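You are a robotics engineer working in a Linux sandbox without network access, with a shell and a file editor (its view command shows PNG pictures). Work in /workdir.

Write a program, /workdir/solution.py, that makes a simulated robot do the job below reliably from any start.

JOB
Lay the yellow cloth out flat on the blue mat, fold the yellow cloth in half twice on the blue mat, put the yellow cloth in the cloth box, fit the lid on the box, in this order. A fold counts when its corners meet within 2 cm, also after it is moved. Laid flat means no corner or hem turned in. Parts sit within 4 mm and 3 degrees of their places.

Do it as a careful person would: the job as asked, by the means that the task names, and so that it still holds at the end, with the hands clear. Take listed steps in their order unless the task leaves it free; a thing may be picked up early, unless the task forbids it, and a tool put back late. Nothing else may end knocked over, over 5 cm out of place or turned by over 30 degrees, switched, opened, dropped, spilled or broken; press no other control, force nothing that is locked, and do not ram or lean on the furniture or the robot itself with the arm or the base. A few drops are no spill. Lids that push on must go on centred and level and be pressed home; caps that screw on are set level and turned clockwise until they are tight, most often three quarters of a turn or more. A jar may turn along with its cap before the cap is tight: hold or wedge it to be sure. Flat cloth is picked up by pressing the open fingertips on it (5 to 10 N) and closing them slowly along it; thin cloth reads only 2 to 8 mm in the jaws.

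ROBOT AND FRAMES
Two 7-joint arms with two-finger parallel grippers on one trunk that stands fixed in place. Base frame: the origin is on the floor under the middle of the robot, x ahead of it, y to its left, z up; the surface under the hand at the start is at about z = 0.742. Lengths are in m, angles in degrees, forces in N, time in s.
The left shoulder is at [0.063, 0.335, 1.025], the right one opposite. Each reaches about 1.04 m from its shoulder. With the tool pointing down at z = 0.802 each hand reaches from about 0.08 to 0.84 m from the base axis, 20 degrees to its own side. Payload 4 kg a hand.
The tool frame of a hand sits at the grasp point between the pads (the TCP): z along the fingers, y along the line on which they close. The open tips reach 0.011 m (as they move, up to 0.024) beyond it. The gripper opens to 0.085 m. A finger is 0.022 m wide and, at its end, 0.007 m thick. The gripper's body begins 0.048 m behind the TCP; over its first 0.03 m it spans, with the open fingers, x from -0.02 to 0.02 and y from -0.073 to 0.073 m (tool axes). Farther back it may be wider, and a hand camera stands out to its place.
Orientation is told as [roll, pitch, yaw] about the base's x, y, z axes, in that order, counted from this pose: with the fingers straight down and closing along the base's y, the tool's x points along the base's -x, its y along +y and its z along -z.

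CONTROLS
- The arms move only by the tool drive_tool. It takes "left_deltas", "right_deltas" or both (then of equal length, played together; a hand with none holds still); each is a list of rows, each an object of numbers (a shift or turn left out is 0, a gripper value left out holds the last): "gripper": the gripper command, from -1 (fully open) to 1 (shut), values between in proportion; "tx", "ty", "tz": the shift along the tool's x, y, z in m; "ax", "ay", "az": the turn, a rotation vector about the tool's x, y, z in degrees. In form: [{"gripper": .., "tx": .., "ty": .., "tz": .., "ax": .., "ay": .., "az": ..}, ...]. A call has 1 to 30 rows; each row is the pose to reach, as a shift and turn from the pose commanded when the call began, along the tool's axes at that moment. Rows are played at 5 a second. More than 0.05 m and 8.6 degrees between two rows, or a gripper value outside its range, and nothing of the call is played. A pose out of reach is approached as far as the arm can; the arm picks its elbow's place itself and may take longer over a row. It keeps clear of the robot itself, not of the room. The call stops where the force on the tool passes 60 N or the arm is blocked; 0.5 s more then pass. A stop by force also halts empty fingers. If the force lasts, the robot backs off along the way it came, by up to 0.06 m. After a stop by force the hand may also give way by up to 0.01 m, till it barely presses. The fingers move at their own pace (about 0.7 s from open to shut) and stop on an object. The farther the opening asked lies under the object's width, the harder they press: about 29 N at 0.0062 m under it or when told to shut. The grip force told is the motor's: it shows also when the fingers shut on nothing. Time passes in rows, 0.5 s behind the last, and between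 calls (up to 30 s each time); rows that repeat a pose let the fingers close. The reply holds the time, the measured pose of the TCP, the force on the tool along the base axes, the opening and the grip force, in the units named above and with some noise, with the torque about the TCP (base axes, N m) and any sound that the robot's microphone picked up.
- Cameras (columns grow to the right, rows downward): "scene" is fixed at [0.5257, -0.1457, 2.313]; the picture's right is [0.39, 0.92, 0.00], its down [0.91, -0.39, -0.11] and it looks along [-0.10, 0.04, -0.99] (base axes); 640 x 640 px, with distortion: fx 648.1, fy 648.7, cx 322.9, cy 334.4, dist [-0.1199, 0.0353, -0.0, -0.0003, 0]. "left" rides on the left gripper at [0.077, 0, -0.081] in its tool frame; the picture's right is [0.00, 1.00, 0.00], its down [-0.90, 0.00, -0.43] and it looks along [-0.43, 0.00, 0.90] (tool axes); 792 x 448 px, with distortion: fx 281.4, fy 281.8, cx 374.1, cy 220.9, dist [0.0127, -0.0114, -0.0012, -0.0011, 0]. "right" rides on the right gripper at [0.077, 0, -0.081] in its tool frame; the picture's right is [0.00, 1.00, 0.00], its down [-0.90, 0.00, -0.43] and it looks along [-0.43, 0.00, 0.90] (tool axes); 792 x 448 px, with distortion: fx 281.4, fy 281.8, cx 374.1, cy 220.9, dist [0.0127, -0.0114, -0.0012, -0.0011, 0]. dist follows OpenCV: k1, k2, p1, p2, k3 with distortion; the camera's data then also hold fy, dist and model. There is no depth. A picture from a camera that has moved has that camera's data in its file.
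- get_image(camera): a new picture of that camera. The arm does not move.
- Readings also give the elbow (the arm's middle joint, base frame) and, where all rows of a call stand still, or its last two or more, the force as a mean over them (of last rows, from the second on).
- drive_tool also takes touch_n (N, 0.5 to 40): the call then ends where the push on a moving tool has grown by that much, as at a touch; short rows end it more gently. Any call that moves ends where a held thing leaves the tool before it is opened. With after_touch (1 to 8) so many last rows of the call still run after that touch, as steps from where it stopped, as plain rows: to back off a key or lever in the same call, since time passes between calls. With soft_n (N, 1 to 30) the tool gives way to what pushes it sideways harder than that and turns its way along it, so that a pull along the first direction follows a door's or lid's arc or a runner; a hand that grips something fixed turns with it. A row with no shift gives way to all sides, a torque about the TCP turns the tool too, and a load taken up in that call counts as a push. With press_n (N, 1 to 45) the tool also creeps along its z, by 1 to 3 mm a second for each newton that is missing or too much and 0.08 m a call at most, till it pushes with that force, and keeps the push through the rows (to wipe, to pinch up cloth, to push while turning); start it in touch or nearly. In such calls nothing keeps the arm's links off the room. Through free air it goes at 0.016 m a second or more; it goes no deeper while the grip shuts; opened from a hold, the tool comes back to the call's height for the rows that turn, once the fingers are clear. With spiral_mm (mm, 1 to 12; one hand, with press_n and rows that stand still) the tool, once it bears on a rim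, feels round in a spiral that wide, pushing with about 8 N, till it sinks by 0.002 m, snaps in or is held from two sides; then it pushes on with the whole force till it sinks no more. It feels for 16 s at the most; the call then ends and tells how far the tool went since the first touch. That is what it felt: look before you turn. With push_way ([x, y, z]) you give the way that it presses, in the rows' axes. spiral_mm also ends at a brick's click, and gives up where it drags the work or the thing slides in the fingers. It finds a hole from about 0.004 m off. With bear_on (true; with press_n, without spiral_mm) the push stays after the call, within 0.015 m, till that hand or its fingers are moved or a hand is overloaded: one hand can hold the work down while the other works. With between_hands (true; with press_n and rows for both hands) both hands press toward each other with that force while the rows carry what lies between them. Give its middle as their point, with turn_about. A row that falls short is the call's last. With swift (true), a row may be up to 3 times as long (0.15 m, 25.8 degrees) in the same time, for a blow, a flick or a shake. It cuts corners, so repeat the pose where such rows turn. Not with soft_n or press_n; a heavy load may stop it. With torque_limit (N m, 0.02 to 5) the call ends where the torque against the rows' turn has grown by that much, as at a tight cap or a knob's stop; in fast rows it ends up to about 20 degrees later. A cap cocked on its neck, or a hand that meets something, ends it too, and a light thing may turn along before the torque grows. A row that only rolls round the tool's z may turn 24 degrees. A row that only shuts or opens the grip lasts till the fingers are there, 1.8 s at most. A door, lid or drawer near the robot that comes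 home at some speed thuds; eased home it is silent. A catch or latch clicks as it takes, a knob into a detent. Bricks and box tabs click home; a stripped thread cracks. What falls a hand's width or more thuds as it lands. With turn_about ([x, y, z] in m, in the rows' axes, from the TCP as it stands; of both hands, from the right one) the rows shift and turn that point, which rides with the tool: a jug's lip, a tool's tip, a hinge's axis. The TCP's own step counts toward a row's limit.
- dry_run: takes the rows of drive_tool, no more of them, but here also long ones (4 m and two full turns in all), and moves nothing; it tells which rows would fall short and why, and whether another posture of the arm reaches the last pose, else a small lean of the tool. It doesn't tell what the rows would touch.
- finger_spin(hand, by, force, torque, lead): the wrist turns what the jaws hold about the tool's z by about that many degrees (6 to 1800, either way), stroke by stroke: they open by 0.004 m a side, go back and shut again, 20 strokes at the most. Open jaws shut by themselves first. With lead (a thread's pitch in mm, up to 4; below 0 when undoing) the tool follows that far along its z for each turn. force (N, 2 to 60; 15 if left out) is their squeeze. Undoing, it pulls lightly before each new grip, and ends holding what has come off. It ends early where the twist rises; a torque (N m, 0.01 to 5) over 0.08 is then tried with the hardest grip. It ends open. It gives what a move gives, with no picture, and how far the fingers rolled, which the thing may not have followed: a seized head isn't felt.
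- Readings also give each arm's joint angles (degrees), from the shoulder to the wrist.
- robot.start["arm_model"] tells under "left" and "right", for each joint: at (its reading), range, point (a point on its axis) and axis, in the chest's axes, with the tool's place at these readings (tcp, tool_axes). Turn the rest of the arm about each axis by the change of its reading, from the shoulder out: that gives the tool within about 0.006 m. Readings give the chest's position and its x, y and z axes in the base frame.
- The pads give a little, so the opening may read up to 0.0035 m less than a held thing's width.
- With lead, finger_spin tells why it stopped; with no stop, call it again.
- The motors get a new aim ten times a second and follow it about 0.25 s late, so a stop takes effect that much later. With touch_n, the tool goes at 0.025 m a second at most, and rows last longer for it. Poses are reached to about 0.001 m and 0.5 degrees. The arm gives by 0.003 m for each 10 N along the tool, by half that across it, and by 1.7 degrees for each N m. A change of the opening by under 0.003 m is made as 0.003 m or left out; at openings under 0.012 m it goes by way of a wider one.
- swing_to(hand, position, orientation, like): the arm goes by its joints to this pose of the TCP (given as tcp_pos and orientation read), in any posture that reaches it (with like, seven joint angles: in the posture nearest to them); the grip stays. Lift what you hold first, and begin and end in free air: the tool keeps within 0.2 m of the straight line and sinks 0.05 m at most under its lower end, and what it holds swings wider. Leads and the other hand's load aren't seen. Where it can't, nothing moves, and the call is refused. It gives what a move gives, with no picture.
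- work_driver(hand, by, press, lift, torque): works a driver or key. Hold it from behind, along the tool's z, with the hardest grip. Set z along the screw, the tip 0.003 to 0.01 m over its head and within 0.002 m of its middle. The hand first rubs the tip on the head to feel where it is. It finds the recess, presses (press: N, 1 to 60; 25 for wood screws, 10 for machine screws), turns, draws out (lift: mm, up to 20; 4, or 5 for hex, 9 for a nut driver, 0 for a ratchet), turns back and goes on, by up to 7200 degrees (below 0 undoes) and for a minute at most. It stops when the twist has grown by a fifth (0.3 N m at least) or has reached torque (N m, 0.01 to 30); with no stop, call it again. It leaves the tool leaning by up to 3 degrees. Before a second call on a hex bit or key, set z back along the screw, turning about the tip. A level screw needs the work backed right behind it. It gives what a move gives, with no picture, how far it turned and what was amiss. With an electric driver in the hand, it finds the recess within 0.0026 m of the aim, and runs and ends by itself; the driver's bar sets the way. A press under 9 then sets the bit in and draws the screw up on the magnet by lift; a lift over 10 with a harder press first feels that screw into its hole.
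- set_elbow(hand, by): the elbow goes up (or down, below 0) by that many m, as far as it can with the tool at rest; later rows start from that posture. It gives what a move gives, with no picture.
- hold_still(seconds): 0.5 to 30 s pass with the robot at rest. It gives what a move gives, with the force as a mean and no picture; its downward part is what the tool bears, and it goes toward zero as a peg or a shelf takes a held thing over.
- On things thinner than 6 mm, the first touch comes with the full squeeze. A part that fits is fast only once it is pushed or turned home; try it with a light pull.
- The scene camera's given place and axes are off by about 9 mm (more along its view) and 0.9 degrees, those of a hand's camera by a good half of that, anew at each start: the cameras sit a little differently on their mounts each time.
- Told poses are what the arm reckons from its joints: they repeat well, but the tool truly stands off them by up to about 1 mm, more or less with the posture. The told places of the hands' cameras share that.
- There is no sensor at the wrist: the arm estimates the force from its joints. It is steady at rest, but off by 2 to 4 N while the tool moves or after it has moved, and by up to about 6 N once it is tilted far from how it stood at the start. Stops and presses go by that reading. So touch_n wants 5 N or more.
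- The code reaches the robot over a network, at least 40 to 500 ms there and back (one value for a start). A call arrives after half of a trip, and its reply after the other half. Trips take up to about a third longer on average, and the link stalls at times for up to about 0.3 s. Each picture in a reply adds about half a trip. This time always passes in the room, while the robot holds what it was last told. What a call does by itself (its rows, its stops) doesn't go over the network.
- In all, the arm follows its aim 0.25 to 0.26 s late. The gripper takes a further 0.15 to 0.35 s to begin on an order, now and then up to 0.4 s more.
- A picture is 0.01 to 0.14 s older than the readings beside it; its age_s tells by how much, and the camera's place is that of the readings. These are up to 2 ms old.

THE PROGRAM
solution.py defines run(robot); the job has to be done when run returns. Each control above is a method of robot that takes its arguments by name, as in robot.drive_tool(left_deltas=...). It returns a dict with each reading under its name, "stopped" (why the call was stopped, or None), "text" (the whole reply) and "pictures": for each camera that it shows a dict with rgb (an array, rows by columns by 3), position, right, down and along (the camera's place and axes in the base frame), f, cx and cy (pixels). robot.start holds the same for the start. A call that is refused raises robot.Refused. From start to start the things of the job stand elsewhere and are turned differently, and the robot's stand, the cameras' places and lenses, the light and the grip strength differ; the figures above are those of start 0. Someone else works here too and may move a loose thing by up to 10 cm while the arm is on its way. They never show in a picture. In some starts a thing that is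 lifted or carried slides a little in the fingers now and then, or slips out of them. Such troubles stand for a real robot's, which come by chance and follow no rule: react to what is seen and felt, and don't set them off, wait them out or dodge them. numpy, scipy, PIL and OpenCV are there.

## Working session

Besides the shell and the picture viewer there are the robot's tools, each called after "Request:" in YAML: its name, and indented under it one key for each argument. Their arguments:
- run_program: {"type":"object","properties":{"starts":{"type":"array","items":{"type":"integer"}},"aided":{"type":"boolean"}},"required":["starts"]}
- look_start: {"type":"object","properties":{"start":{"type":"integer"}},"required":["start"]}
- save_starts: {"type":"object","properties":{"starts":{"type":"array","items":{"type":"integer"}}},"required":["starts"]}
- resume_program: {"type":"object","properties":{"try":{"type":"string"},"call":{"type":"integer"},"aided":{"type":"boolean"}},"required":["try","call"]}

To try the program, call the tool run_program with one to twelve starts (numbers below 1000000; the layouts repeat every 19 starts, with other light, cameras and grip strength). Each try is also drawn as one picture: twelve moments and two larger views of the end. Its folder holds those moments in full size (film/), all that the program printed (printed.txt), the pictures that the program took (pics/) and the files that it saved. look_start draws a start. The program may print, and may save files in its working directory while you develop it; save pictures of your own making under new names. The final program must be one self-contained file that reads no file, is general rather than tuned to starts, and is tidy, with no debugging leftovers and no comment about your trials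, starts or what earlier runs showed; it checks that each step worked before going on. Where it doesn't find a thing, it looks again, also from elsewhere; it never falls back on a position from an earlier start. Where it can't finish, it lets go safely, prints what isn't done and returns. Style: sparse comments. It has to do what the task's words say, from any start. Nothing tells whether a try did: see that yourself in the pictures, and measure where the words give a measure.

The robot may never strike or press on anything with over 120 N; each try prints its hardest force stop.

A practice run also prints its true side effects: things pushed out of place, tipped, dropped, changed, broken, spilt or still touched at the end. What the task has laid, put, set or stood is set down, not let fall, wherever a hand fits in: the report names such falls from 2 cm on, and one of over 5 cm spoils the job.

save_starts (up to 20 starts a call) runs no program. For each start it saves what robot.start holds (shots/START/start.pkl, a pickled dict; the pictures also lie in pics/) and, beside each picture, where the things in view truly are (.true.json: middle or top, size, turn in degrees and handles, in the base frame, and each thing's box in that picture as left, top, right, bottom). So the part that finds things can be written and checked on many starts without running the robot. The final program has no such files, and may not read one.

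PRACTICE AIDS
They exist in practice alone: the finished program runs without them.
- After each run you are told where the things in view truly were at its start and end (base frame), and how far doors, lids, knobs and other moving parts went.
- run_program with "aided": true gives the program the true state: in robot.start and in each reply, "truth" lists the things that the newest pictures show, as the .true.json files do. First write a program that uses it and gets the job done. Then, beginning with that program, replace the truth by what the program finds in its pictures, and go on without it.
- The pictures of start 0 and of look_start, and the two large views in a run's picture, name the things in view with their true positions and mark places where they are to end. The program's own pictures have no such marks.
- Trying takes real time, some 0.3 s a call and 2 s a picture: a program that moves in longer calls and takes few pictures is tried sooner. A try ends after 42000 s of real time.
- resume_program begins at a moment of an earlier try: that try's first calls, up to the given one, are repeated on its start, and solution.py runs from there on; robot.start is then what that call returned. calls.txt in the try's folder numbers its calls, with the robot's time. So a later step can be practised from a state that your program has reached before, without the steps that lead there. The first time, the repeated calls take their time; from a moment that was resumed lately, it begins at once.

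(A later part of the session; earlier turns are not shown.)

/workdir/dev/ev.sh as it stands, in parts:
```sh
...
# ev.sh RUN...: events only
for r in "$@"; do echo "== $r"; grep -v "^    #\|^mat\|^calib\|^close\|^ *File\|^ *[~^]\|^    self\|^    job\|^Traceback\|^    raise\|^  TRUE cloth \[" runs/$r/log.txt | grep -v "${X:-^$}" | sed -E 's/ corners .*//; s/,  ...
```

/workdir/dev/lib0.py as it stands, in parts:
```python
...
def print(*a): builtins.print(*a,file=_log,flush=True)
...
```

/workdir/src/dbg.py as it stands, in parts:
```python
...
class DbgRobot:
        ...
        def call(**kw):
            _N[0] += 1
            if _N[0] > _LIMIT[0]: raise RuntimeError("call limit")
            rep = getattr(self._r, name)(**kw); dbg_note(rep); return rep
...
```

Request:
run_program:
  starts: [0,2,3,4,6,8,9,10,12,14,16,18]
  aided: true

```text
start 0: the program ran to its end; ended at 854 s after 420 calls; force stops 0; side effects: viewport cloth is still touched; picture: runs/034_start0/film.png
truly, at the start (base frame, m): yellow cloth middle [0.453, -0.203, 0.761], its own corners [[0.423, -0.176, 0.743], [0.344, -0.227, 0.75], [0.434, -0.273, 0.743], [0.575, -0.105, 0.743]], 25% lying open; blue mat top [0.453, -0.121, 0.742], turned 178.0 degrees; cloth box top [0.396, -0.464, 0.746], turned -92.0 degrees; box lid middle [0.485, 0.258, 0.761], turned -78.0 degrees; cloth box middle [0.396, -0.464, 0.764], turned -92.0 degrees
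truly, at the end (base frame, m): yellow cloth middle [0.392, -0.046, 0.753], its own corners [[0.425, 0.165, 0.749], [0.395, -0.037, 0.744], [0.385, -0.245, 0.75], [0.418, -0.117, 0.747]], 32% lying open; blue mat top [0.453, -0.121, 0.742], turned 178.0 degrees; cloth box top [0.396, -0.464, 0.746], turned -92.0 degrees; box lid middle [0.385, 0.322, 0.761], turned -93.0 degrees; small copper blank middle [0.54, 0.509, 0.77], turned -2.0 degrees; flanged steel tube middle [0.437, 0.53, 0.77], turned -92.0 degrees; short steel stub middle [0.357, 0.528, 0.758], turned -92.0 degrees; small copper blank middle [0.541, 0.553, 0.77], turned -2.0 degrees
  ^^^^^^^^^^^^^^^^^^^^^^^^^^^^^^^^
RuntimeError: call limit

start 2: the program ran to its end; ended at 857 s after 420 calls; force stops 0; side effects: viewport cloth is still touched; picture: runs/034_start2/film.png
truly, at the start (base frame, m): yellow cloth middle [0.472, -0.063, 0.759], its own corners [[0.447, -0.051, 0.743], [0.395, -0.132, 0.749], [0.512, -0.124, 0.743], [0.536, 0.07, 0.743]], 26% lying open; blue mat top [0.538, -0.014, 0.742], turned 179.0 degrees; cloth box top [0.487, -0.358, 0.746], turned -91.0 degrees; box lid middle [0.523, 0.3, 0.761], turned -30.0 degrees; cloth box middle [0.487, -0.358, 0.764], turned -91.0 degrees
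truly, at the end (base frame, m): yellow cloth middle [0.481, 0.042, 0.755], its own corners [[0.472, -0.115, 0.748], [0.537, 0.001, 0.743], [0.499, 0.27, 0.743], [0.506, 0.025, 0.742]], 30% lying open; blue mat top [0.538, -0.014, 0.742], turned 179.0 degrees; cloth box top [0.487, -0.358, 0.746], turned -91.0 degrees; box lid middle [0.462, 0.424, 0.761], turned -1.0 degrees; cloth box middle [0.487, -0.358, 0.764], turned -91.0 degrees; small copper blank middle [0.615, 0.618, 0.77], turned -1.0 degrees; flanged steel tube middle [0.511, 0.637, 0.77], turned -91.0 degrees; short steel stub middle [0.431, 0.634, 0.758], turned -91.0 degrees; small copper blank middle [0.615, 0.662, 0.77], turned -1.0 degrees
  ^^^^^^^^^^^^^^^^^^^^^^^^^^^^^^^^
RuntimeError: call limit

start 3: the program ran to its end; ended at 94 s after 48 calls; force stops 0; side effects: none; picture: runs/034_start3/film.png
truly, at the start (base frame, m): yellow cloth middle [0.557, -0.044, 0.762], its own corners [[0.52, -0.025, 0.743], [0.468, -0.076, 0.762], [0.552, -0.115, 0.748], [0.678, 0.067, 0.744]], 22% lying open; blue mat top [0.593, -0.047, 0.742], turned 173.0 degrees; cloth box top [0.505, -0.383, 0.746], turned -97.0 degrees; box lid middle [0.71, 0.291, 0.761], turned 74.0 degrees; cloth box middle [0.505, -0.383, 0.764], turned -97.0 degrees; short steel stub middle [0.555, 0.608, 0.758], turned -97.0 degrees; flanged steel tube middle [0.574, 0.682, 0.77], turned -97.0 degrees; flanged steel tube middle [0.635, 0.604, 0.77], turned -97.0 degrees; bronze bellows middle [0.578, 0.757, 0.777], turned -97.0 degrees; bronze bellows middle [0.654, 0.677, 0.777], turned -97.0 degrees; flanged steel tube middle [0.658, 0.752, 0.77], turned -97.0 degrees; small copper blank middle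 [0.736, 0.573, 0.77], turned -7.0 degrees; small copper blank middle [0.741, 0.617, 0.77], turned -7.0 degrees; large steel blank middle [0.746, 0.661, 0.777], turned -7.0 degrees; large steel blank middle [0.752, 0.704, 0.777], turned -7.0 degrees; blank holder middle [0.748, 0.661, 0.754], turned -97.0 degrees
truly, at the end (base frame, m): yellow cloth middle [0.557, -0.044, 0.762], its own corners [[0.52, -0.025, 0.743], [0.468, -0.076, 0.762], [0.552, -0.115, 0.748], [0.678, 0.067, 0.744]], 22% lying open; blue mat top [0.593, -0.047, 0.742], turned 173.0 degrees; cloth box top [0.505, -0.383, 0.746], turned -97.0 degrees; box lid middle [0.566, 0.39, 0.761], turned 83.0 degrees; cloth box middle [0.505, -0.383, 0.764], turned -97.0 degrees; flanged steel tube middle [0.635, 0.604, 0.77], turned -97.0 degrees; short steel stub middle [0.555, 0.608, 0.758], turned -97.0 degrees; small copper blank middle [0.736, 0.573, 0.77], turned -7.0 degrees; flanged steel tube middle [0.574, 0.682, 0.77], turned -97.0 degrees; bronze bellows middle [0.654, 0.677, 0.777], turned -97.0 degrees; small copper blank middle [0.741, 0.617, 0.77], turned -7.0 degrees; large steel blank middle [0.746, 0.661, 0.777], turned -7.0 degrees
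Not done: laying the cloth flat, the first fold, the second fold, putting the cloth in the box, fitting the lid (the left hand fell short).

start 4: the program ran to its end; ended at 707 s after 330 calls; force stops 0; side effects: viewport cloth on the floor; picture: runs/034_start4/film.png
truly, at the start (base frame, m): yellow cloth middle [0.494, -0.106, 0.762], its own corners [[0.462, -0.06, 0.744], [0.386, -0.131, 0.75], [0.467, -0.173, 0.743], [0.639, -0.023, 0.743]], 27% lying open; blue mat top [0.572, -0.089, 0.742], turned 177.0 degrees; cloth box top [0.509, -0.431, 0.746], turned -93.0 degrees; box lid middle [0.579, 0.255, 0.761], turned 173.0 degrees; cloth box middle [0.509, -0.431, 0.764], turned -93.0 degrees
truly, at the end (base frame, m): yellow cloth middle [0.312, -0.065, 0.011], its own corners [[0.298, -0.231, 0.001], [0.343, -0.201, 0.001], [0.407, 0.058, 0.001], [0.263, 0.009, 0.007]], 32% lying open; blue mat top [0.572, -0.089, 0.742], turned 177.0 degrees; cloth box top [0.509, -0.431, 0.746], turned -93.0 degrees; box lid middle [0.513, 0.345, 0.761], turned 177.0 degrees; cloth box middle [0.509, -0.431, 0.764], turned -93.0 degrees; flanged steel tube middle [0.567, 0.563, 0.77], turned -93.0 degrees; short steel stub middle [0.487, 0.561, 0.758], turned -93.0 degrees; small copper blank middle [0.67, 0.54, 0.77], turned -3.0 degrees; flanged steel tube middle [0.501, 0.636, 0.77], turned -93.0 degrees; small copper blank middle [0.672, 0.584, 0.77], turned -3.0 degrees; bronze bellows middle [0.581, 0.637, 0.777], turned -93.0 degrees; large steel blank middle [0.674, 0.628, 0.777], turned -3.0 degrees
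Not done: laying the cloth flat, the first fold, the second fold, putting the cloth in the box, fitting the lid (the left hand fell short).

start 6: the program ran to its end; ended at 944 s after 420 calls; force stops 0; side effects: none; picture: runs/034_start6/film.png
truly, at the start (base frame, m): yellow cloth middle [0.549, 0.107, 0.761], its own corners [[0.512, 0.133, 0.742], [0.448, 0.062, 0.752], [0.546, 0.023, 0.743], [0.656, 0.195, 0.743]], 29% lying open; blue mat top [0.567, 0.136, 0.742], turned -173.0 degrees; cloth box top [0.56, -0.212, 0.746], turned -83.0 degrees; box lid middle [0.563, 0.466, 0.761], turned 149.0 degrees; cloth box middle [0.56, -0.212, 0.764], turned -83.0 degrees
truly, at the end (base frame, m): yellow cloth middle [0.525, 0.181, 0.744], its own corners [[0.317, 0.324, 0.744], [0.392, -0.014, 0.743], [0.731, 0.039, 0.747], [0.647, 0.35, 0.742]], 96% lying open; blue mat top [0.567, 0.136, 0.742], turned -173.0 degrees; cloth box top [0.56, -0.212, 0.746], turned -83.0 degrees; box lid middle [0.438, 0.555, 0.761], turned -174.0 degrees; cloth box middle [0.56, -0.212, 0.764], turned -83.0 degrees; flanged steel tube middle [0.457, 0.779, 0.77], turned -83.0 degrees; short steel stub middle [0.378, 0.765, 0.758], turned -83.0 degrees; small copper blank middle [0.562, 0.772, 0.77], turned 7.0 degrees; flanged steel tube middle [0.379, 0.84, 0.77], turned -83.0 degrees; bronze bellows middle [0.458, 0.854, 0.777], turned -83.0 degrees; small copper blank middle [0.557, 0.816, 0.77], turned 7.0 degrees; large steel blank middle [0.552, 0.86, 0.777], turned 6.0 degrees
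Not done: laying the cloth flat, the first fold, the second fold, putting the cloth in the box, fitting the lid (the cloth does not lie flat).

start 8: the program ran to its end; ended at 918 s after 420 calls; force stops 0; side effects: viewport cloth is still touched; picture: runs/034_start8/film.png
truly, at the start (base frame, m): yellow cloth middle [0.378, -0.008, 0.762], its own corners [[0.351, 0.022, 0.742], [0.291, -0.063, 0.745], [0.365, -0.087, 0.743], [0.484, 0.103, 0.743]], 26% lying open; blue mat top [0.446, 0.025, 0.742], turned -177.0 degrees; cloth box top [0.419, -0.322, 0.746], turned -87.0 degrees; box lid middle [0.429, 0.371, 0.761], turned -14.0 degrees; cloth box middle [0.419, -0.322, 0.764], turned -87.0 degrees
truly, at the end (base frame, m): yellow cloth middle [0.497, 0.065, 0.994], its own corners [[0.5, -0.11, 0.821], [0.491, 0.239, 0.82], [0.481, 0.243, 1.12], [0.487, -0.1, 1.129]], 6% lying open; blue mat top [0.446, 0.025, 0.742], turned -177.0 degrees; cloth box top [0.419, -0.322, 0.746], turned -87.0 degrees; box lid middle [0.339, 0.461, 0.761], turned 3.0 degrees
  ^^^^^^^^^^^^^^^^^^^^^^^^^^^^^^^^
RuntimeError: call limit

start 9: the program ran to its end; ended at 916 s after 420 calls; force stops 0; side effects: viewport cloth is still touched; picture: runs/034_start9/film.png
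truly, at the start (base frame, m): yellow cloth middle [0.618, 0.098, 0.761], its own corners [[0.58, 0.123, 0.743], [0.517, 0.055, 0.752], [0.611, 0.02, 0.743], [0.758, 0.184, 0.743]], 25% lying open; blue mat top [0.644, 0.049, 0.742], turned -175.0 degrees; cloth box top [0.627, -0.298, 0.746], turned -85.0 degrees; box lid middle [0.669, 0.429, 0.761], turned -168.0 degrees; cloth box middle [0.627, -0.298, 0.764], turned -85.0 degrees
truly, at the end (base frame, m): yellow cloth middle [0.695, 0.094, 0.996], its own corners [[0.699, -0.081, 1.121], [0.719, -0.079, 0.83], [0.675, 0.258, 0.828], [0.666, 0.264, 1.122]], 7% lying open; blue mat top [0.644, 0.049, 0.742], turned -175.0 degrees; cloth box top [0.627, -0.298, 0.746], turned -85.0 degrees; box lid middle [0.527, 0.483, 0.761], turned -176.0 degrees
  ^^^^^^^^^^^^^^^^^^^^^^^^^^^^^^^^
RuntimeError: call limit

start 10: the program ran to its end; ended at 582 s after 303 calls; force stops 0; side effects: none; picture: runs/034_start10/film.png
truly, at the start (base frame, m): yellow cloth middle [0.454, 0.008, 0.759], its own corners [[0.424, 0.048, 0.742], [0.358, -0.033, 0.751], [0.498, -0.059, 0.747], [0.517, 0.138, 0.746]], 31% lying open; blue mat top [0.461, -0.048, 0.742], turned -176.0 degrees; cloth box top [0.436, -0.394, 0.746], turned -86.0 degrees; box lid middle [0.404, 0.31, 0.761], turned -125.0 degrees; cloth box middle [0.436, -0.394, 0.764], turned -86.0 degrees
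truly, at the end (base frame, m): yellow cloth middle [0.423, 0.001, 0.744], its own corners [[0.308, 0.16, 0.743], [0.38, -0.191, 0.743], [0.38, -0.194, 0.751], [0.303, 0.154, 0.743]], 50% lying open; blue mat top [0.461, -0.048, 0.742], turned -176.0 degrees; cloth box top [0.436, -0.394, 0.746], turned -86.0 degrees; box lid middle [0.355, 0.376, 0.761], turned -86.0 degrees; cloth box middle [0.436, -0.394, 0.764], turned -86.0 degrees; flanged steel tube middle [0.384, 0.6, 0.77], turned -86.0 degrees; short steel stub middle [0.304, 0.59, 0.758], turned -86.0 degrees; small copper blank middle [0.488, 0.588, 0.77], turned 4.0 degrees; flanged steel tube middle [0.309, 0.665, 0.77], turned -86.0 degrees; bronze bellows middle [0.389, 0.675, 0.777], turned -86.0 degrees; small copper blank middle [0.486, 0.632, 0.77], turned 4.0 degrees; large steel blank middle [0.483, 0.676, 0.777], turned 4.0 degrees
Not done: the second fold, putting the cloth in the box, fitting the lid (the cloth does not stay folded).

start 12: the program ran to its end; ended at 876 s after 420 calls; force stops 0; side effects: none; picture: runs/034_start12/film.png
truly, at the start (base frame, m): yellow cloth middle [0.636, 0.013, 0.762], its own corners [[0.592, 0.039, 0.743], [0.527, -0.019, 0.751], [0.628, -0.054, 0.743], [0.736, 0.151, 0.743]], 27% lying open; blue mat top [0.575, 0.044, 0.742], turned 178.0 degrees; cloth box top [0.514, -0.298, 0.746], turned -92.0 degrees; box lid middle [0.633, 0.344, 0.761], turned 72.0 degrees; cloth box middle [0.514, -0.298, 0.764], turned -92.0 degrees
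truly, at the end (base frame, m): yellow cloth middle [0.532, 0.084, 0.744], its own corners [[0.712, 0.259, 0.743], [0.697, -0.099, 0.747], [0.353, -0.083, 0.751], [0.365, 0.255, 0.743]], 96% lying open; blue mat top [0.575, 0.044, 0.742], turned 178.0 degrees; cloth box top [0.514, -0.298, 0.746], turned -92.0 degrees; box lid middle [0.514, 0.477, 0.761], turned 87.0 degrees; cloth box middle [0.514, -0.298, 0.764], turned -92.0 degrees
  ^^^^^^^^^^^^^^^^^^^^^^^^^^^^^^^^
RuntimeError: call limit

start 14: the program ran to its end; ended at 77 s after 49 calls; force stops 0; side effects: none; picture: runs/034_start14/film.png
truly, at the start (base frame, m): yellow cloth middle [0.558, -0.072, 0.765], its own corners [[0.532, -0.048, 0.742], [0.47, -0.13, 0.751], [0.571, -0.126, 0.759], [0.689, 0.025, 0.745]], 22% lying open; blue mat top [0.543, -0.043, 0.742], turned -179.0 degrees; cloth box top [0.504, -0.388, 0.746], turned -89.0 degrees; box lid middle [0.577, 0.323, 0.761], turned -31.0 degrees; cloth box middle [0.504, -0.388, 0.764], turned -89.0 degrees
truly, at the end (base frame, m): yellow cloth middle [0.558, -0.072, 0.765], its own corners [[0.532, -0.048, 0.742], [0.47, -0.13, 0.751], [0.571, -0.126, 0.759], [0.689, 0.025, 0.745]], 22% lying open; blue mat top [0.543, -0.043, 0.742], turned -179.0 degrees; cloth box top [0.504, -0.388, 0.746], turned -89.0 degrees; box lid middle [0.453, 0.385, 0.761], turned 3.0 degrees; cloth box middle [0.504, -0.388, 0.764], turned -89.0 degrees; flanged steel tube middle [0.491, 0.607, 0.77], turned -89.0 degrees; short steel stub middle [0.411, 0.6, 0.758], turned -89.0 degrees; small copper blank middle [0.595, 0.591, 0.77], turned 1.0 degrees; flanged steel tube middle [0.419, 0.675, 0.77], turned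 -89.0 degrees; bronze bellows middle [0.499, 0.682, 0.777], turned -89.0 degrees; small copper blank middle [0.594, 0.635, 0.77], turned 1.0 degrees; large steel blank middle [0.593, 0.679, 0.777], turned 1.0 degrees
Not done: laying the cloth flat, the first fold, the second fold, putting the cloth in the box, fitting the lid (the left hand fell short).

start 16: the program ran to its end; ended at 874 s after 420 calls; force stops 0; side effects: viewport cloth is still touched; picture: runs/034_start16/film.png
truly, at the start (base frame, m): yellow cloth middle [0.583, 0.064, 0.76], its own corners [[0.541, 0.092, 0.743], [0.497, -0.011, 0.768], [0.575, -0.011, 0.743], [0.711, 0.192, 0.743]], 31% lying open; blue mat top [0.609, 0.085, 0.742], turned -177.0 degrees; cloth box top [0.582, -0.261, 0.746], turned -87.0 degrees; box lid middle [0.606, 0.395, 0.761], turned 53.0 degrees; cloth box middle [0.582, -0.261, 0.764], turned -87.0 degrees
truly, at the end (base frame, m): yellow cloth middle [0.556, 0.126, 0.746], its own corners [[0.713, -0.046, 0.749], [0.687, 0.311, 0.742], [0.37, 0.293, 0.743], [0.411, -0.047, 0.747]], 88% lying open; blue mat top [0.609, 0.085, 0.742], turned -177.0 degrees; cloth box top [0.582, -0.261, 0.746], turned -87.0 degrees; box lid middle [0.502, 0.522, 0.761], turned 95.0 degrees; cloth box middle [0.582, -0.261, 0.764], turned -87.0 degrees; green gauge plug middle [1.07, 0.026, 0.749], turned 3.0 degrees; green gauge lead middle [1.101, -0.141, 0.745]; green gauge plug middle [1.113, 0.028, 0.749], turned 3.0 degrees; small copper blank middle [0.639, 0.721, 0.77], turned 3.0 degrees
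  ^^^^^^^^^^^^^^^^^^^^^^^^^^^^^^^^
RuntimeError: call limit

start 18: the program ran to its end; ended at 1028 s after 418 calls; force stops 0; side effects: none; picture: runs/034_start18/film.png
truly, at the start (base frame, m): yellow cloth middle [0.586, 0.094, 0.761], its own corners [[0.549, 0.105, 0.743], [0.524, 0.006, 0.754], [0.63, 0.02, 0.749], [0.628, 0.256, 0.746]], 23% lying open; blue mat top [0.596, 0.051, 0.742], turned -177.0 degrees; cloth box top [0.569, -0.296, 0.746], turned -87.0 degrees; box lid middle [0.553, 0.419, 0.761], turned -119.0 degrees; cloth box middle [0.569, -0.296, 0.764], turned -87.0 degrees
truly, at the end (base frame, m): yellow cloth middle [0.461, 0.078, 0.748], its own corners [[0.442, 0.274, 0.743], [0.526, 0.198, 0.743], [0.566, -0.113, 0.746], [0.556, -0.042, 0.744]], 49% lying open; blue mat top [0.596, 0.051, 0.742], turned -177.0 degrees; cloth box top [0.569, -0.296, 0.746], turned -87.0 degrees; box lid middle [0.493, 0.476, 0.761], turned -87.0 degrees; cloth box middle [0.569, -0.296, 0.764], turned -87.0 degrees; flanged steel tube middle [0.524, 0.699, 0.77], turned -87.0 degrees; short steel stub middle [0.444, 0.689, 0.758], turned -87.0 degrees; small copper blank middle [0.629, 0.686, 0.77], turned 3.0 degrees; flanged steel tube middle [0.45, 0.765, 0.77], turned -87.0 degrees; small copper blank middle [0.626, 0.73, 0.77], turned 3.0 degrees; bronze bellows middle [0.53, 0.774, 0.777], turned -87.0 degrees; large steel blank middle [0.624, 0.774, 0.777], turned 3.0 degrees
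Not done: laying the cloth flat, the first fold, the second fold, putting the cloth in the box, fitting the lid (the cloth does not lie flat).
```

```bash
cd /workdir; cat > dev/seq.py <<'E'
# seq.py RUNNO: one line per try: steps, cover/misfit after each, troubles
import sys,glob,re
for r in sys.argv[1:]:
  for f in sorted(glob.glob(f'/workdir/runs/{r}*/log.txt'),key=lambda f:int(re.search(r'start(\d+)',f)[1])):
    if '_' in r and not f.endswith(r+'/log.txt'): continue
    o=[]; n=0
    for l in open(f):
        m=re.match(r'\s+#(\d+)',l)
        if m: n=int(m[1]); continue
        m=re.match(r'\[(\d+)\] (survey1?|boxed) cover (\S+) rect (\S+)x(\S+) yaw (\S+) misfit (\S+)',l)
        if m and m[2]!='survey1': o.append(f"[{m[1]}]{float(m[3])*100:.0f}/{float(m[7])*1000:.0f}")
        elif l.startswith('STEP'): o.append(l[5:].strip().replace(' ','').replace('thefirstfold','F1').replace('thesecondfold','F2').replace('puttingtheclothinthebox','STOW').replace('stretch','str'))
        elif l.startswith('TROUBLE'): o.append(f'!{n}:'+l[8:].strip().replace('the ','')[:24].replace(' ','_'))
        elif l.startswith('MISS'): o.append('miss')
        elif l.startswith('gap'): o.append('g%d'%(1000*float(l.split()[1])))
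        elif l.startswith('END'): o.append(l.strip())
    print(f.split('/')[-2].replace('_start',':'),' '.join(o))
E
python3 dev/seq.py 034
```

```text
034:0 [38]24/57 open miss g358 !75:left_hand_fell_short [81]52/88 edge-1 g327 [101]94/17 edge1 g326 !118:left_hand_fell_short [124]97/9 edge-1 g317 [144]100/6 F1 [161]53/12 F2 !185:lower_layer_has_not_come [194]45/17 edge-1 g324 [214]51/49 open g307 [247]40/47 open g361 !277:left_hand_fell_short [283]59/142 open g346 [316]66/153 open g325 !346:left_hand_fell_short [354]73/85 open g375 [387]42/108 open [408]30/58 open
034:2 [38]26/45 open g348 [71]56/113 open g414 [105]43/107 open g186 [139]63/57 open g202 [172]76/71 edge1 g316 [193]97/28 edge-1 g330 [213]96/34 edge1 g323 [234]101/17 edge1 g322 [255]100/23 edge-1 g307 [275]96/11 open [296]35/45 open g343 [330]61/118 open g305 [364]66/67 open g328 [398]67/75 open
034:3 !38:left_hand_fell_short END 0
034:4 [38]26/82 open g211 [71]81/59 edge1 g306 [92]92/19 edge-1 g331 [112]94/27 edge1 g298 [133]98/12 F1 [150]54/17 edge-1 miss g323 [177]49/27 edge1 g302 [198]56/87 open g307 [232]88/43 edge-1 g336 [252]93/17 edge-1 g338 [272]86/19 edge1 g314 [293]96/15 open g207 !318:left_hand_fell_short END 0
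034:6 [38]28/45 open !62:stopped_in_row_12_(right [68]16/31 open g205 [102]37/62 open g293 [135]38/83 open g354 [168]63/118 open g271 [202]76/70 edge-1 g277 [222]92/33 edge-1 g305 [242]90/40 open g217 [276]80/33 edge-1 g313 [296]97/37 edge-1 g326 [316]91/46 edge1 g312 [337]101/25 edge1 g312 [358]101/27 edge-1 g322 [378]93/40 open g325 [412]100/35 END 0
034:8 [38]25/51 open [59]44/55 open g383 [93]57/157 edge1 g312 !110:left_hand_fell_short [116]91/25 str [125]94/33 str !127:left_hand_fell_short [135]94/33 edge-1 g329 [155]95/28 edge1 miss g318 !179:left_hand_fell_short [185]90/44 open g227 [218]96/39 edge1 g325 !233:left_hand_fell_short [239]92/9 edge-1 g326 [259]101/10 F1 [276]53/6 F2 [302]30/37 open g309 [335]47/39 open g227 [369]92/78 edge-1 g317 [389]100/38 edge-1 g327 [409]99/25 edge1 g314
034:9 [38]24/90 open g262 [71]37/128 open [92]50/74 open g354 [125]71/115 open g367 [158]72/125 open g392 [191]68/152 open g198 [224]65/62 open g375 [257]69/139 open g371 [290]71/136 open g338 [323]71/106 open g319 [356]70/129 open g334 [389]96/23 edge1 g322 [409]100/20 edge1 g325
034:10 [38]30/56 open !61:left_hand_fell_short !62:in_let_go_stopped_in_row [68]19/49 open g362 [102]64/146 edge-1 g328 [122]100/15 str [131]102/7 F1 [148]52/9 F2 !150:right_hand_fell_short [158]53/8 F2 !160:right_hand_fell_short [168]52/8 F2 !170:right_hand_fell_short [178]53/8 F2 !180:right_hand_fell_short [188]53/8 F2 !190:right_hand_fell_short [198]53/8 F2 !200:right_hand_fell_short [208]53/8 F2 !210:right_hand_fell_short [218]53/8 F2 !220:right_hand_fell_short [228]53/9 F2 !230:right_hand_fell_short [238]53/8 F2 !240:right_hand_fell_short [248]53/8 F2 !250:right_hand_fell_short [258]53/8 F2 !260:right_hand_fell_short [268]53/8 F2 !270:right_hand_fell_short [278]53/8 F2 !280:right_hand_fell_short [288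]53/8 F2 !290:right_hand_fell_short END 2
034:12 [38]28/67 open g266 [71]47/115 edge1 g321 [92]95/22 str [101]97/22 str [110]99/21 edge1 g327 [131]101/6 F1 [148]52/5 F2 !168:two_layers_do_not_lie_ed [177]50/15 edge-1 g332 [197]44/27 edge1 miss g305 [225]56/91 edge1 g322 [246]54/102 open g344 [280]61/125 edge-1 g298 [300]94/22 str [309]97/20 str [318]99/14 F1 [335]52/5 F2 [366]31/42 open g365 [400]63/65 edge-1 g322 [420]98/15 str
034:14 !38:left_hand_fell_short END 0
034:16 [38]31/84 open g385 [72]62/170 open g377 [106]63/120 open g220 [140]76/52 open [161]49/66 open g183 [195]64/71 open miss g356 [235]59/155 open g208 [269]65/95 open g320 [302]47/139 edge-1 g315 [322]97/12 str [331]99/12 F1 [348]52/13 F2 [373]26/14 open g265 [407]90/68 edge-1 g326
034:18 [38]23/61 open g207 [71]83/47 edge1 g326 [92]98/17 edge-1 g321 [112]96/16 edge1 g330 [133]94/21 str [142]91/13 open !166:stopped_in_row_11_(right [177]35/89 open g249 [210]90/58 edge1 g326 [231]96/29 edge1 g329 [252]97/28 edge-1 g331 [272]94/47 open !296:left_hand_has_lost_cloth [307]27/54 open !331:right_hand_has_lost_clot [342]29/62 open g312 [376]57/50 open g337 [410]50/51 END 0
```

```bash
cd /workdir; cat > dev/c.sh <<'E'
#!/bin/bash
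# c.sh RUN:START call... : raw log lines of calls
r=${1%%:*}; s=${1##*:}; shift
for n in "$@"; do grep "^    #$n " runs/${r}_start$s/log.txt | sed -E "s/^ +/$s:/; s/ t=[0-9.]+//; s/, /,/g" | cut -c1-${W:-200}; done
E
chmod +x dev/c.sh; dev/c.sh 034:3 37 38; dev/c.sh 034:14 36 37 38; dev/c.sh 034:0 74 75 117 118;  dev/c.sh 034:4 316 317 318 319 320; dev/c.sh 034:10 60 61 62 149 150; dev/c.sh 034:6 61 62; dev/c.sh 034:8 110 127;  dev/c.sh 034:18 165 166
```

```text
3:#37 l [0.1863,0.5327,0.0885] err 0.0015 yaw 196 F [-0.3,-0.8,1.6] w 0.0851 0.2 q [-10,67,-3,29,3,67,0] 
3:#38 l [0.1934,0.5389,0.087] err 0.0297 yaw 196 F [1.4,0.4,25.0] w 0.0851 0.3 q [-10,66,-2,34,3,62,-1] 
14:#36 r [-0.1005,-0.4307,0.2994] err 0.0010 yaw -31 F [-0.9,0.1,0.5] w 0.0851 0.0 q [-56,22,-52,84,18,82,154] 
14:#37 l [0.1862,0.5362,0.0892] err 0.0014 yaw 193 F [-0.6,-1.3,2.9] w 0.0851 0.0 q [-15,48,0,71,0,46,1] 
14:#38 l [0.1948,0.5415,0.088] err 0.0305 yaw 193 F [-4.4,-0.3,33.0] w 0.0851 0.2 q [-14,48,1,72,0,43,0] 
0:#74 r [-0.179,-0.1382,0.002] err 0.0200 yaw -90 F [-1.8,0.1,3.9] w 0.0019 29.1 q [-112,-71,-86,145,-75,77,165] stopped in row 5 (right hand): the force on the tool changed by as much as was asked; t
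0:#75 l [-0.1876,0.2206,0.0009] err 0.0232 yaw 90 F [1.6,0.9,4.2] w 0.0157 0.8 q [18,40,-40,131,58,29,-12] 
0:#75 r [-0.1802,-0.1382,0.0005] err 0.0295 yaw -90 F [-1.2,-1.1,6.9] w 0.0151 0.1 q [-112,-71,-86,145,-75,77,164] 
0:#117 r [-0.1793,-0.1229,0.0005] err 0.0185 yaw -90 F [-1.4,1.2,-0.2] w 0.0019 28.7 q [-120,-42,-121,145,-76,36,152] stopped in row 5 (right hand): the force on the tool changed by as much as was ask
0:#118 l [-0.1884,0.2055,0.0005] err 0.0203 yaw 90 F [2.9,-0.5,3.1] w 0.0149 0.1 q [26,37,-30,129,46,25,-2] 
0:#118 r [-0.1789,-0.1233,0.0004] err 0.0284 yaw -90 F [-0.7,0.6,6.3] w 0.0149 0.0 q [-114,-50,-108,145,-77,48,155] 
4:#316 l [-0.1431,0.1485,0.3939] err 0.0126 yaw 90 F [22.0,8.6,9.6] w 0.002 28.5 q [28,30,-37,54,32,111,34] 
4:#316 r [-0.1585,-0.0611,0.3863] err 0.0106 yaw -90 F [-21.9,-8.6,-8.8] w 0.0015 28.8 q [15,11,-19,76,5,92,58] 
4:#317 l [-0.1443,0.149,0.3942] err 0.0996 yaw 90 F [-0.2,-0.8,-1.0] w 0.002 28.6 q [28,30,-37,54,32,111,34] stopped in row 3 (left hand): the force on the tool changed by as much as was asked (hand o
4:#317 r [-0.1602,-0.0625,0.3866] err 0.1074 yaw -90 F [-0.8,-0.1,1.0] w 0.0015 28.8 q [15,11,-19,76,6,93,58] stopped in row 3 (left hand): the force on the tool changed by as much as was asked (hand 
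4:#318 l [-0.2596,0.1483,0.3538] err 0.4790 yaw 90 F [14.1,6.9,3.6] w 0.002 28.7 q [31,24,-39,72,23,108,23] 
4:#318 r [-0.2697,-0.0632,0.3438] err 0.4805 yaw -90 F [-13.9,-6.7,-2.0] w 0.0015 28.8 q [-26,36,-112,95,35,98,5] 
4:#319 l [-0.2569,0.1498,0.063] err 0.0038 yaw 93 F [1.2,-2.1,8.2] w 0.002 28.1 q [34,42,-34,104,37,64,5] 
4:#319 r [-0.274,-0.063,0.0582] err 0.0041 yaw -87 F [0.1,0.9,-6.1] w 0.0015 29.0 q [-9,52,-78,128,63,60,-20] 
4:#320 l [-0.2563,0.1501,0.0152] err 0.0043 yaw 93 F [-0.3,-2.1,8.0] w 0.002 28.7 q [36,46,-31,106,41,58,1] 
4:#320 r [-0.2758,-0.0634,0.0105] err 0.0055 yaw -87 F [1.7,-0.3,-7.4] w 0.0015 28.8 q [-5,56,-70,131,72,56,-27] 
10:#60 r [0.0317,0.1232,0.0151] err 0.0011 yaw -42 F [-1.5,3.6,-1.5] w 0.0024 7.0 q [26,58,-36,73,36,59,75] 
10:#61 l [-0.1493,0.1167,0.3935] err 0.0226 yaw -0 F [1.8,-28.7,-1.6] w 0.0019 36.3 q [-15,18,-83,80,17,93,111] 
10:#61 r [-0.1512,-0.0453,0.3933] err 0.0134 yaw -90 F [0.1,30.4,-1.5] w 0.0019 6.6 q [6,4,-38,82,1,93,51] 
10:#62 l [-0.1572,0.1041,0.0661] err 0.0139 yaw -0 F [1.7,-5.6,-1.9] w 0.0019 37.2 q [5,36,-55,125,48,32,84] stopped in row 14 (left hand): the arm was blocked; the commanded pose is now the measured 
10:#62 r [-0.1487,-0.0517,0.061] err 0.0073 yaw -89 F [0.2,5.9,-1.2] w 0.0019 6.1 q [16,27,-31,126,23,30,32] stopped in row 14 (left hand): the arm was blocked; the commanded pose is now the measured 
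10:#149 l [0.0449,0.062,0.08] err 0.0004 yaw 189 F [1.4,0.2,-0.2] w 0.056 0.1 q [-118,-60,-114,78,-55,81,-7] 
10:#149 r [-0.0976,-0.0462,0.2232] err 0.0007 yaw 4 F [1.6,0.6,-1.3] w 0.072 0.1 q [-7,25,-62,100,24,69,126] 
10:#150 l [0.0449,0.0619,0.08] err 0.0003 yaw 189 F [1.2,0.2,-0.4] w 0.056 0.1 q [-118,-60,-114,78,-55,81,-7] 
10:#150 r [-0.0987,-0.0299,0.1944] err 0.1330 yaw 9 F [0.5,0.1,-1.3] w 0.068 0.0 q [-3,28,-60,102,27,66,122] 
6:#61 l [0.0484,0.1573,0.3904] err 0.0018 yaw 90 F [-1.5,-2.0,-0.7] w 0.002 29.9 q [-10,34,-33,44,19,103,70] 
6:#61 r [0.0494,-0.0743,0.3903] err 0.0009 yaw -90 F [-0.9,0.4,0.0] w 0.0016 3.5 q [30,44,-23,25,19,93,56] 
6:#62 l [0.0498,0.2031,0.3896] err 0.0483 yaw 90 F [-1.0,-1.5,1.0] w 0.002 30.0 q [-15,33,-33,45,19,102,75] stopped in row 12 (right hand): the held thing left the tool; the commanded pose is now the 
6:#62 r [0.0491,-0.1184,0.3902] err 0.0493 yaw -90 F [-1.5,0.6,0.5] w 0.0004 0.1 q [27,44,-23,25,19,96,60] stopped in row 12 (right hand): the held thing left the tool; the commanded pose is now the m
8:#110 l [-0.1788,0.1986,0.0005] err 0.0274 yaw 90 F [-0.1,-0.6,2.3] w 0.0147 0.0 q [-17,71,-86,145,82,73,-40] 
8:#110 r [-0.1877,-0.1154,0.0005] err 0.0218 yaw -90 F [1.4,1.3,4.8] w 0.0143 0.1 q [38,34,-14,132,26,17,19] 
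8:#127 l [-0.1995,0.1949,0.0428] err 0.0288 yaw 0 F [-0.7,1.1,2.9] w 0.0 17.7 q [-18,54,-86,145,71,59,56] 
8:#127 r [0.1012,-0.1046,0.0301] err 0.0161 yaw -0 F [0.1,0.5,1.1] w 0.0 16.8 q [8,54,-37,80,36,57,130] 
18:#165 l [0.0515,0.1439,0.39] err 0.0018 yaw 180 F [1.0,-0.6,-2.0] w 0.0019 9.6 q [5,39,-21,33,12,102,-21] 
18:#165 r [0.0489,-0.0614,0.3889] err 0.0016 yaw -90 F [-2.1,1.1,0.4] w 0.0041 3.4 q [25,43,-16,27,13,94,61] 
18:#166 l [0.0502,0.1865,0.3888] err 0.0645 yaw 180 F [1.4,-0.2,-1.3] w 0.0019 10.0 q [1,37,-20,35,12,102,-17] stopped in row 11 (right hand): the held thing left the tool; the commanded pose is now t
18:#166 r [0.0495,-0.1031,0.39] err 0.0646 yaw -90 F [-2.3,2.6,0.1] w 0.0 18.3 q [21,42,-16,27,13,97,64] stopped in row 11 (right hand): the held thing left the tool; the commanded pose is now the mea
```

```bash
cd /workdir; cat dev/maps.py; PAT='survey\.' W=1900 python3 dev/maps.py 190 034_start2 034_start9 034_start6; python3 -c "
import cv2; print(cv2.imread('/tmp/a.png').shape)"
```

```text
# maps.py HEIGHT run... : one row per run with first view of each survey map (pattern via PAT)
import sys,glob,cv2,numpy as np,os,re
h=int(sys.argv[1]); pat=os.environ.get('PAT','survey'); rows=[]; W=int(os.environ.get('W',1900))
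for r in sys.argv[2:]:
    row=[]
    for f in sorted(glob.glob(f'/workdir/runs/{r}/m*.jpg')):
        if not re.search(pat,os.path.basename(f)): continue
        im=cv2.imread(f)[:,:660][20:540,60:620]; t=cv2.resize(im,(int(h*560/520),h),interpolation=cv2.INTER_AREA)
        lab=r.replace('_start',':')+' '+os.path.basename(f)[1:-4]
        cv2.putText(t,lab,(2,11),0,0.38,(0,0,0),3); cv2.putText(t,lab,(2,11),0,0.38,(255,255,255),1)
        if sum(x.shape[1] for x in row)+t.shape[1]>W: rows.append(np.hstack(row)); row=[]
        row.append(t)
    if row: rows.append(np.hstack(row))
W=max(r.shape[1] for r in rows)
cv2.imwrite('/tmp/a.png',np.vstack([np.pad(r,((0,0),(0,W-r.shape[1]),(0,0))) for r in rows]))
(1140, 1836, 3)
```

View /tmp/a.png

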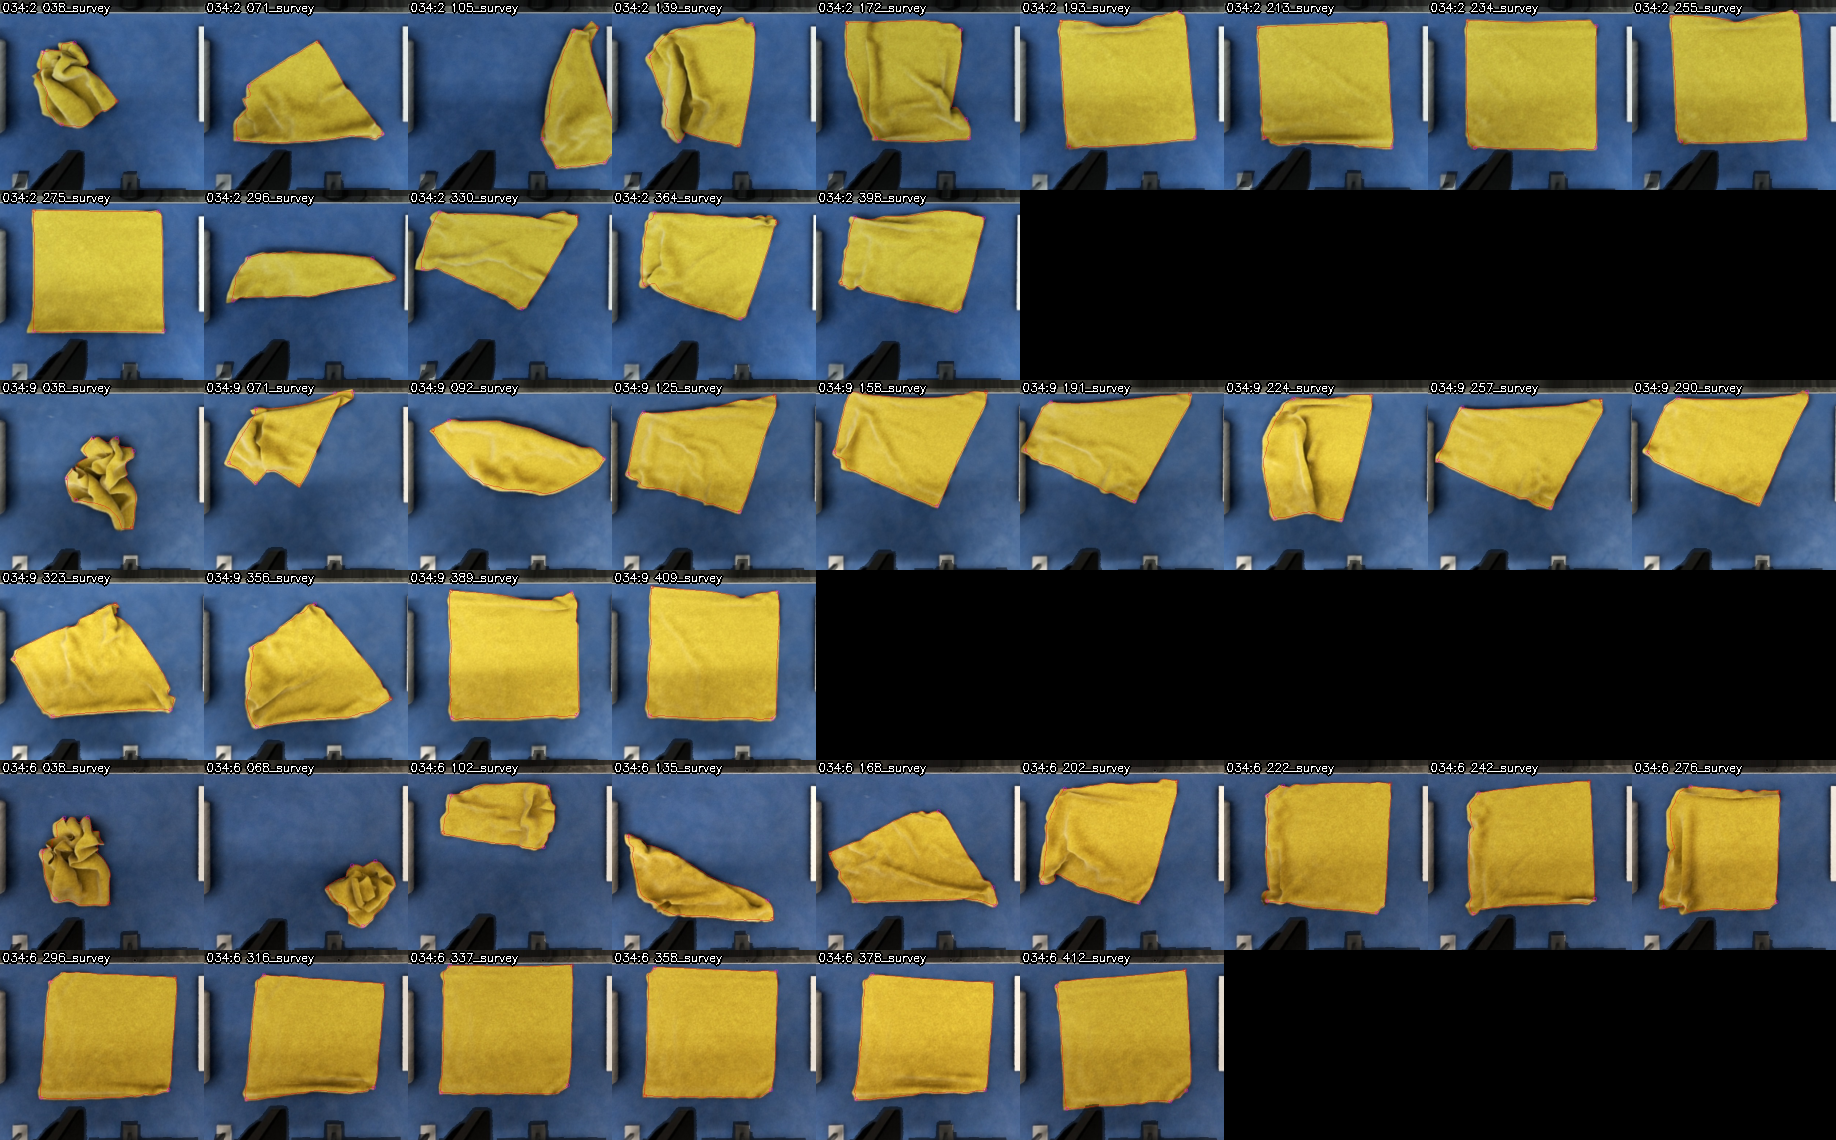

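```bash
cd /workdir; cat > dev/pick.py <<'E'
# pick.py HEIGHT RUN start:call,call ... : survey maps of chosen calls
import sys,glob,cv2,numpy as np,os
h=int(sys.argv[1]); W=int(os.environ.get('W',1900)); T=[]; run=None
for a in sys.argv[2:]:
    if ':' not in a: run=a; continue
    s,cs=a.split(':')
    for c in cs.split(','):
        for f in sorted(glob.glob(f'/workdir/runs/{run}_start{s}/[mr]{int(c):03d}_*.jpg')):
            im=cv2.imread(f)
            if os.path.basename(f)[0]=='m': im=im[:,:660][30:500,100:600]
            else: im=im[:,100:650]
            t=cv2.resize(im,(int(h*im.shape[1]/im.shape[0]),h),interpolation=cv2.INTER_AREA)
            lab=f'{s}:'+os.path.basename(f)[1:-4]
            cv2.putText(t,lab,(2,11),0,0.4,(0,0,0),3); cv2.putText(t,lab,(2,11),0,0.4,(255,255,255),1); T.append(t)
rows=[[]]
for t in T:
    if sum(x.shape[1] for x in rows[-1])+t.shape[1]>W: rows.append([])
    rows[-1].append(t)
rows=[np.hstack(r) for r in rows]; W=max(r.shape[1] for r in rows)
cv2.imwrite('/tmp/a.png',np.vstack([np.pad(r,((0,0),(0,W-r.shape[1]),(0,0))) for r in rows]))
E
W=1860 python3 dev/pick.py 240 034 0:101,124,144,161,194 4:92,112,133,150,252,272,293 8:116,125,155,218,239,259,276,302,389,409 12:92,101,110,131,148,177,318,335,366 16:322,331,348,373; for s in 0 4 8 10 12 16; do echo "== $s"; grep -A1 "survey cover 0.[23456]" runs/034_start$s/log.txt | grep -B1 "gaps \[[0-9]*, [0-9]\{1,2\}[],]" | grep -v "^--" | sed -E 's/ corners .*//; s/TRUE cloth .*\]\] //' | paste - - | grep "misfit 0.0[0-4]" | head -3 | cut -c1-170; done
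```

```text
== 0
[161] survey cover 0.527 rect 0.186x0.363 yaw 9 misfit 0.012	  open 0.52 top 0.014 gaps [15, 32]
[194] survey cover 0.452 rect 0.187x0.319 yaw 6 misfit 0.017	  open 0.45 top 0.033 gaps [20, 32]
[214] survey cover 0.508 rect 0.198x0.371 yaw -2 misfit 0.049	  open 0.49 top 0.027 gaps [51, 91]
== 4
[150] survey cover 0.536 rect 0.191x0.361 yaw 20 misfit 0.017	  open 0.53 top 0.016 gaps [7, 37]
[177] survey cover 0.487 rect 0.175x0.366 yaw -4 misfit 0.027	  open 0.48 top 0.027 gaps [63, 65]
== 8
[276] survey cover 0.528 rect 0.180x0.363 yaw 20 misfit 0.006	  open 0.52 top 0.013 gaps [10, 14]
[302] survey cover 0.301 rect 0.208x0.206 yaw 15 misfit 0.037	  open 0.29 top 0.026 gaps [13, 47, 77, 88, 100, 107]
[335] survey cover 0.468 rect 0.182x0.340 yaw 0 misfit 0.039	  open 0.45 top 0.038 gaps [35, 61]
== 10
[148] survey cover 0.525 rect 0.182x0.359 yaw 9 misfit 0.009	  open 0.5 top 0.015 gaps [7, 8]
[158] survey cover 0.526 rect 0.182x0.358 yaw 9 misfit 0.008	  open 0.5 top 0.015 gaps [7, 8]
[168] survey cover 0.525 rect 0.182x0.358 yaw 9 misfit 0.008	  open 0.5 top 0.015 gaps [7, 8]
== 12
[148] survey cover 0.522 rect 0.181x0.358 yaw 30 misfit 0.005	  open 0.5 top 0.016 gaps [8, 9]
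[177] survey cover 0.497 rect 0.178x0.357 yaw 30 misfit 0.015	  open 0.48 top 0.015 gaps [8, 8]
[197] survey cover 0.441 rect 0.168x0.361 yaw -2 misfit 0.027	  open 0.44 top 0.024 gaps [31, 49]
== 16
[348] survey cover 0.524 rect 0.185x0.360 yaw 29 misfit 0.013	  open 0.51 top 0.016 gaps [15, 27]
[373] survey cover 0.260 rect 0.186x0.180 yaw 32 misfit 0.014	  open 0.26 top 0.028 gaps [6, 6, 18, 20, 22, 22]
```

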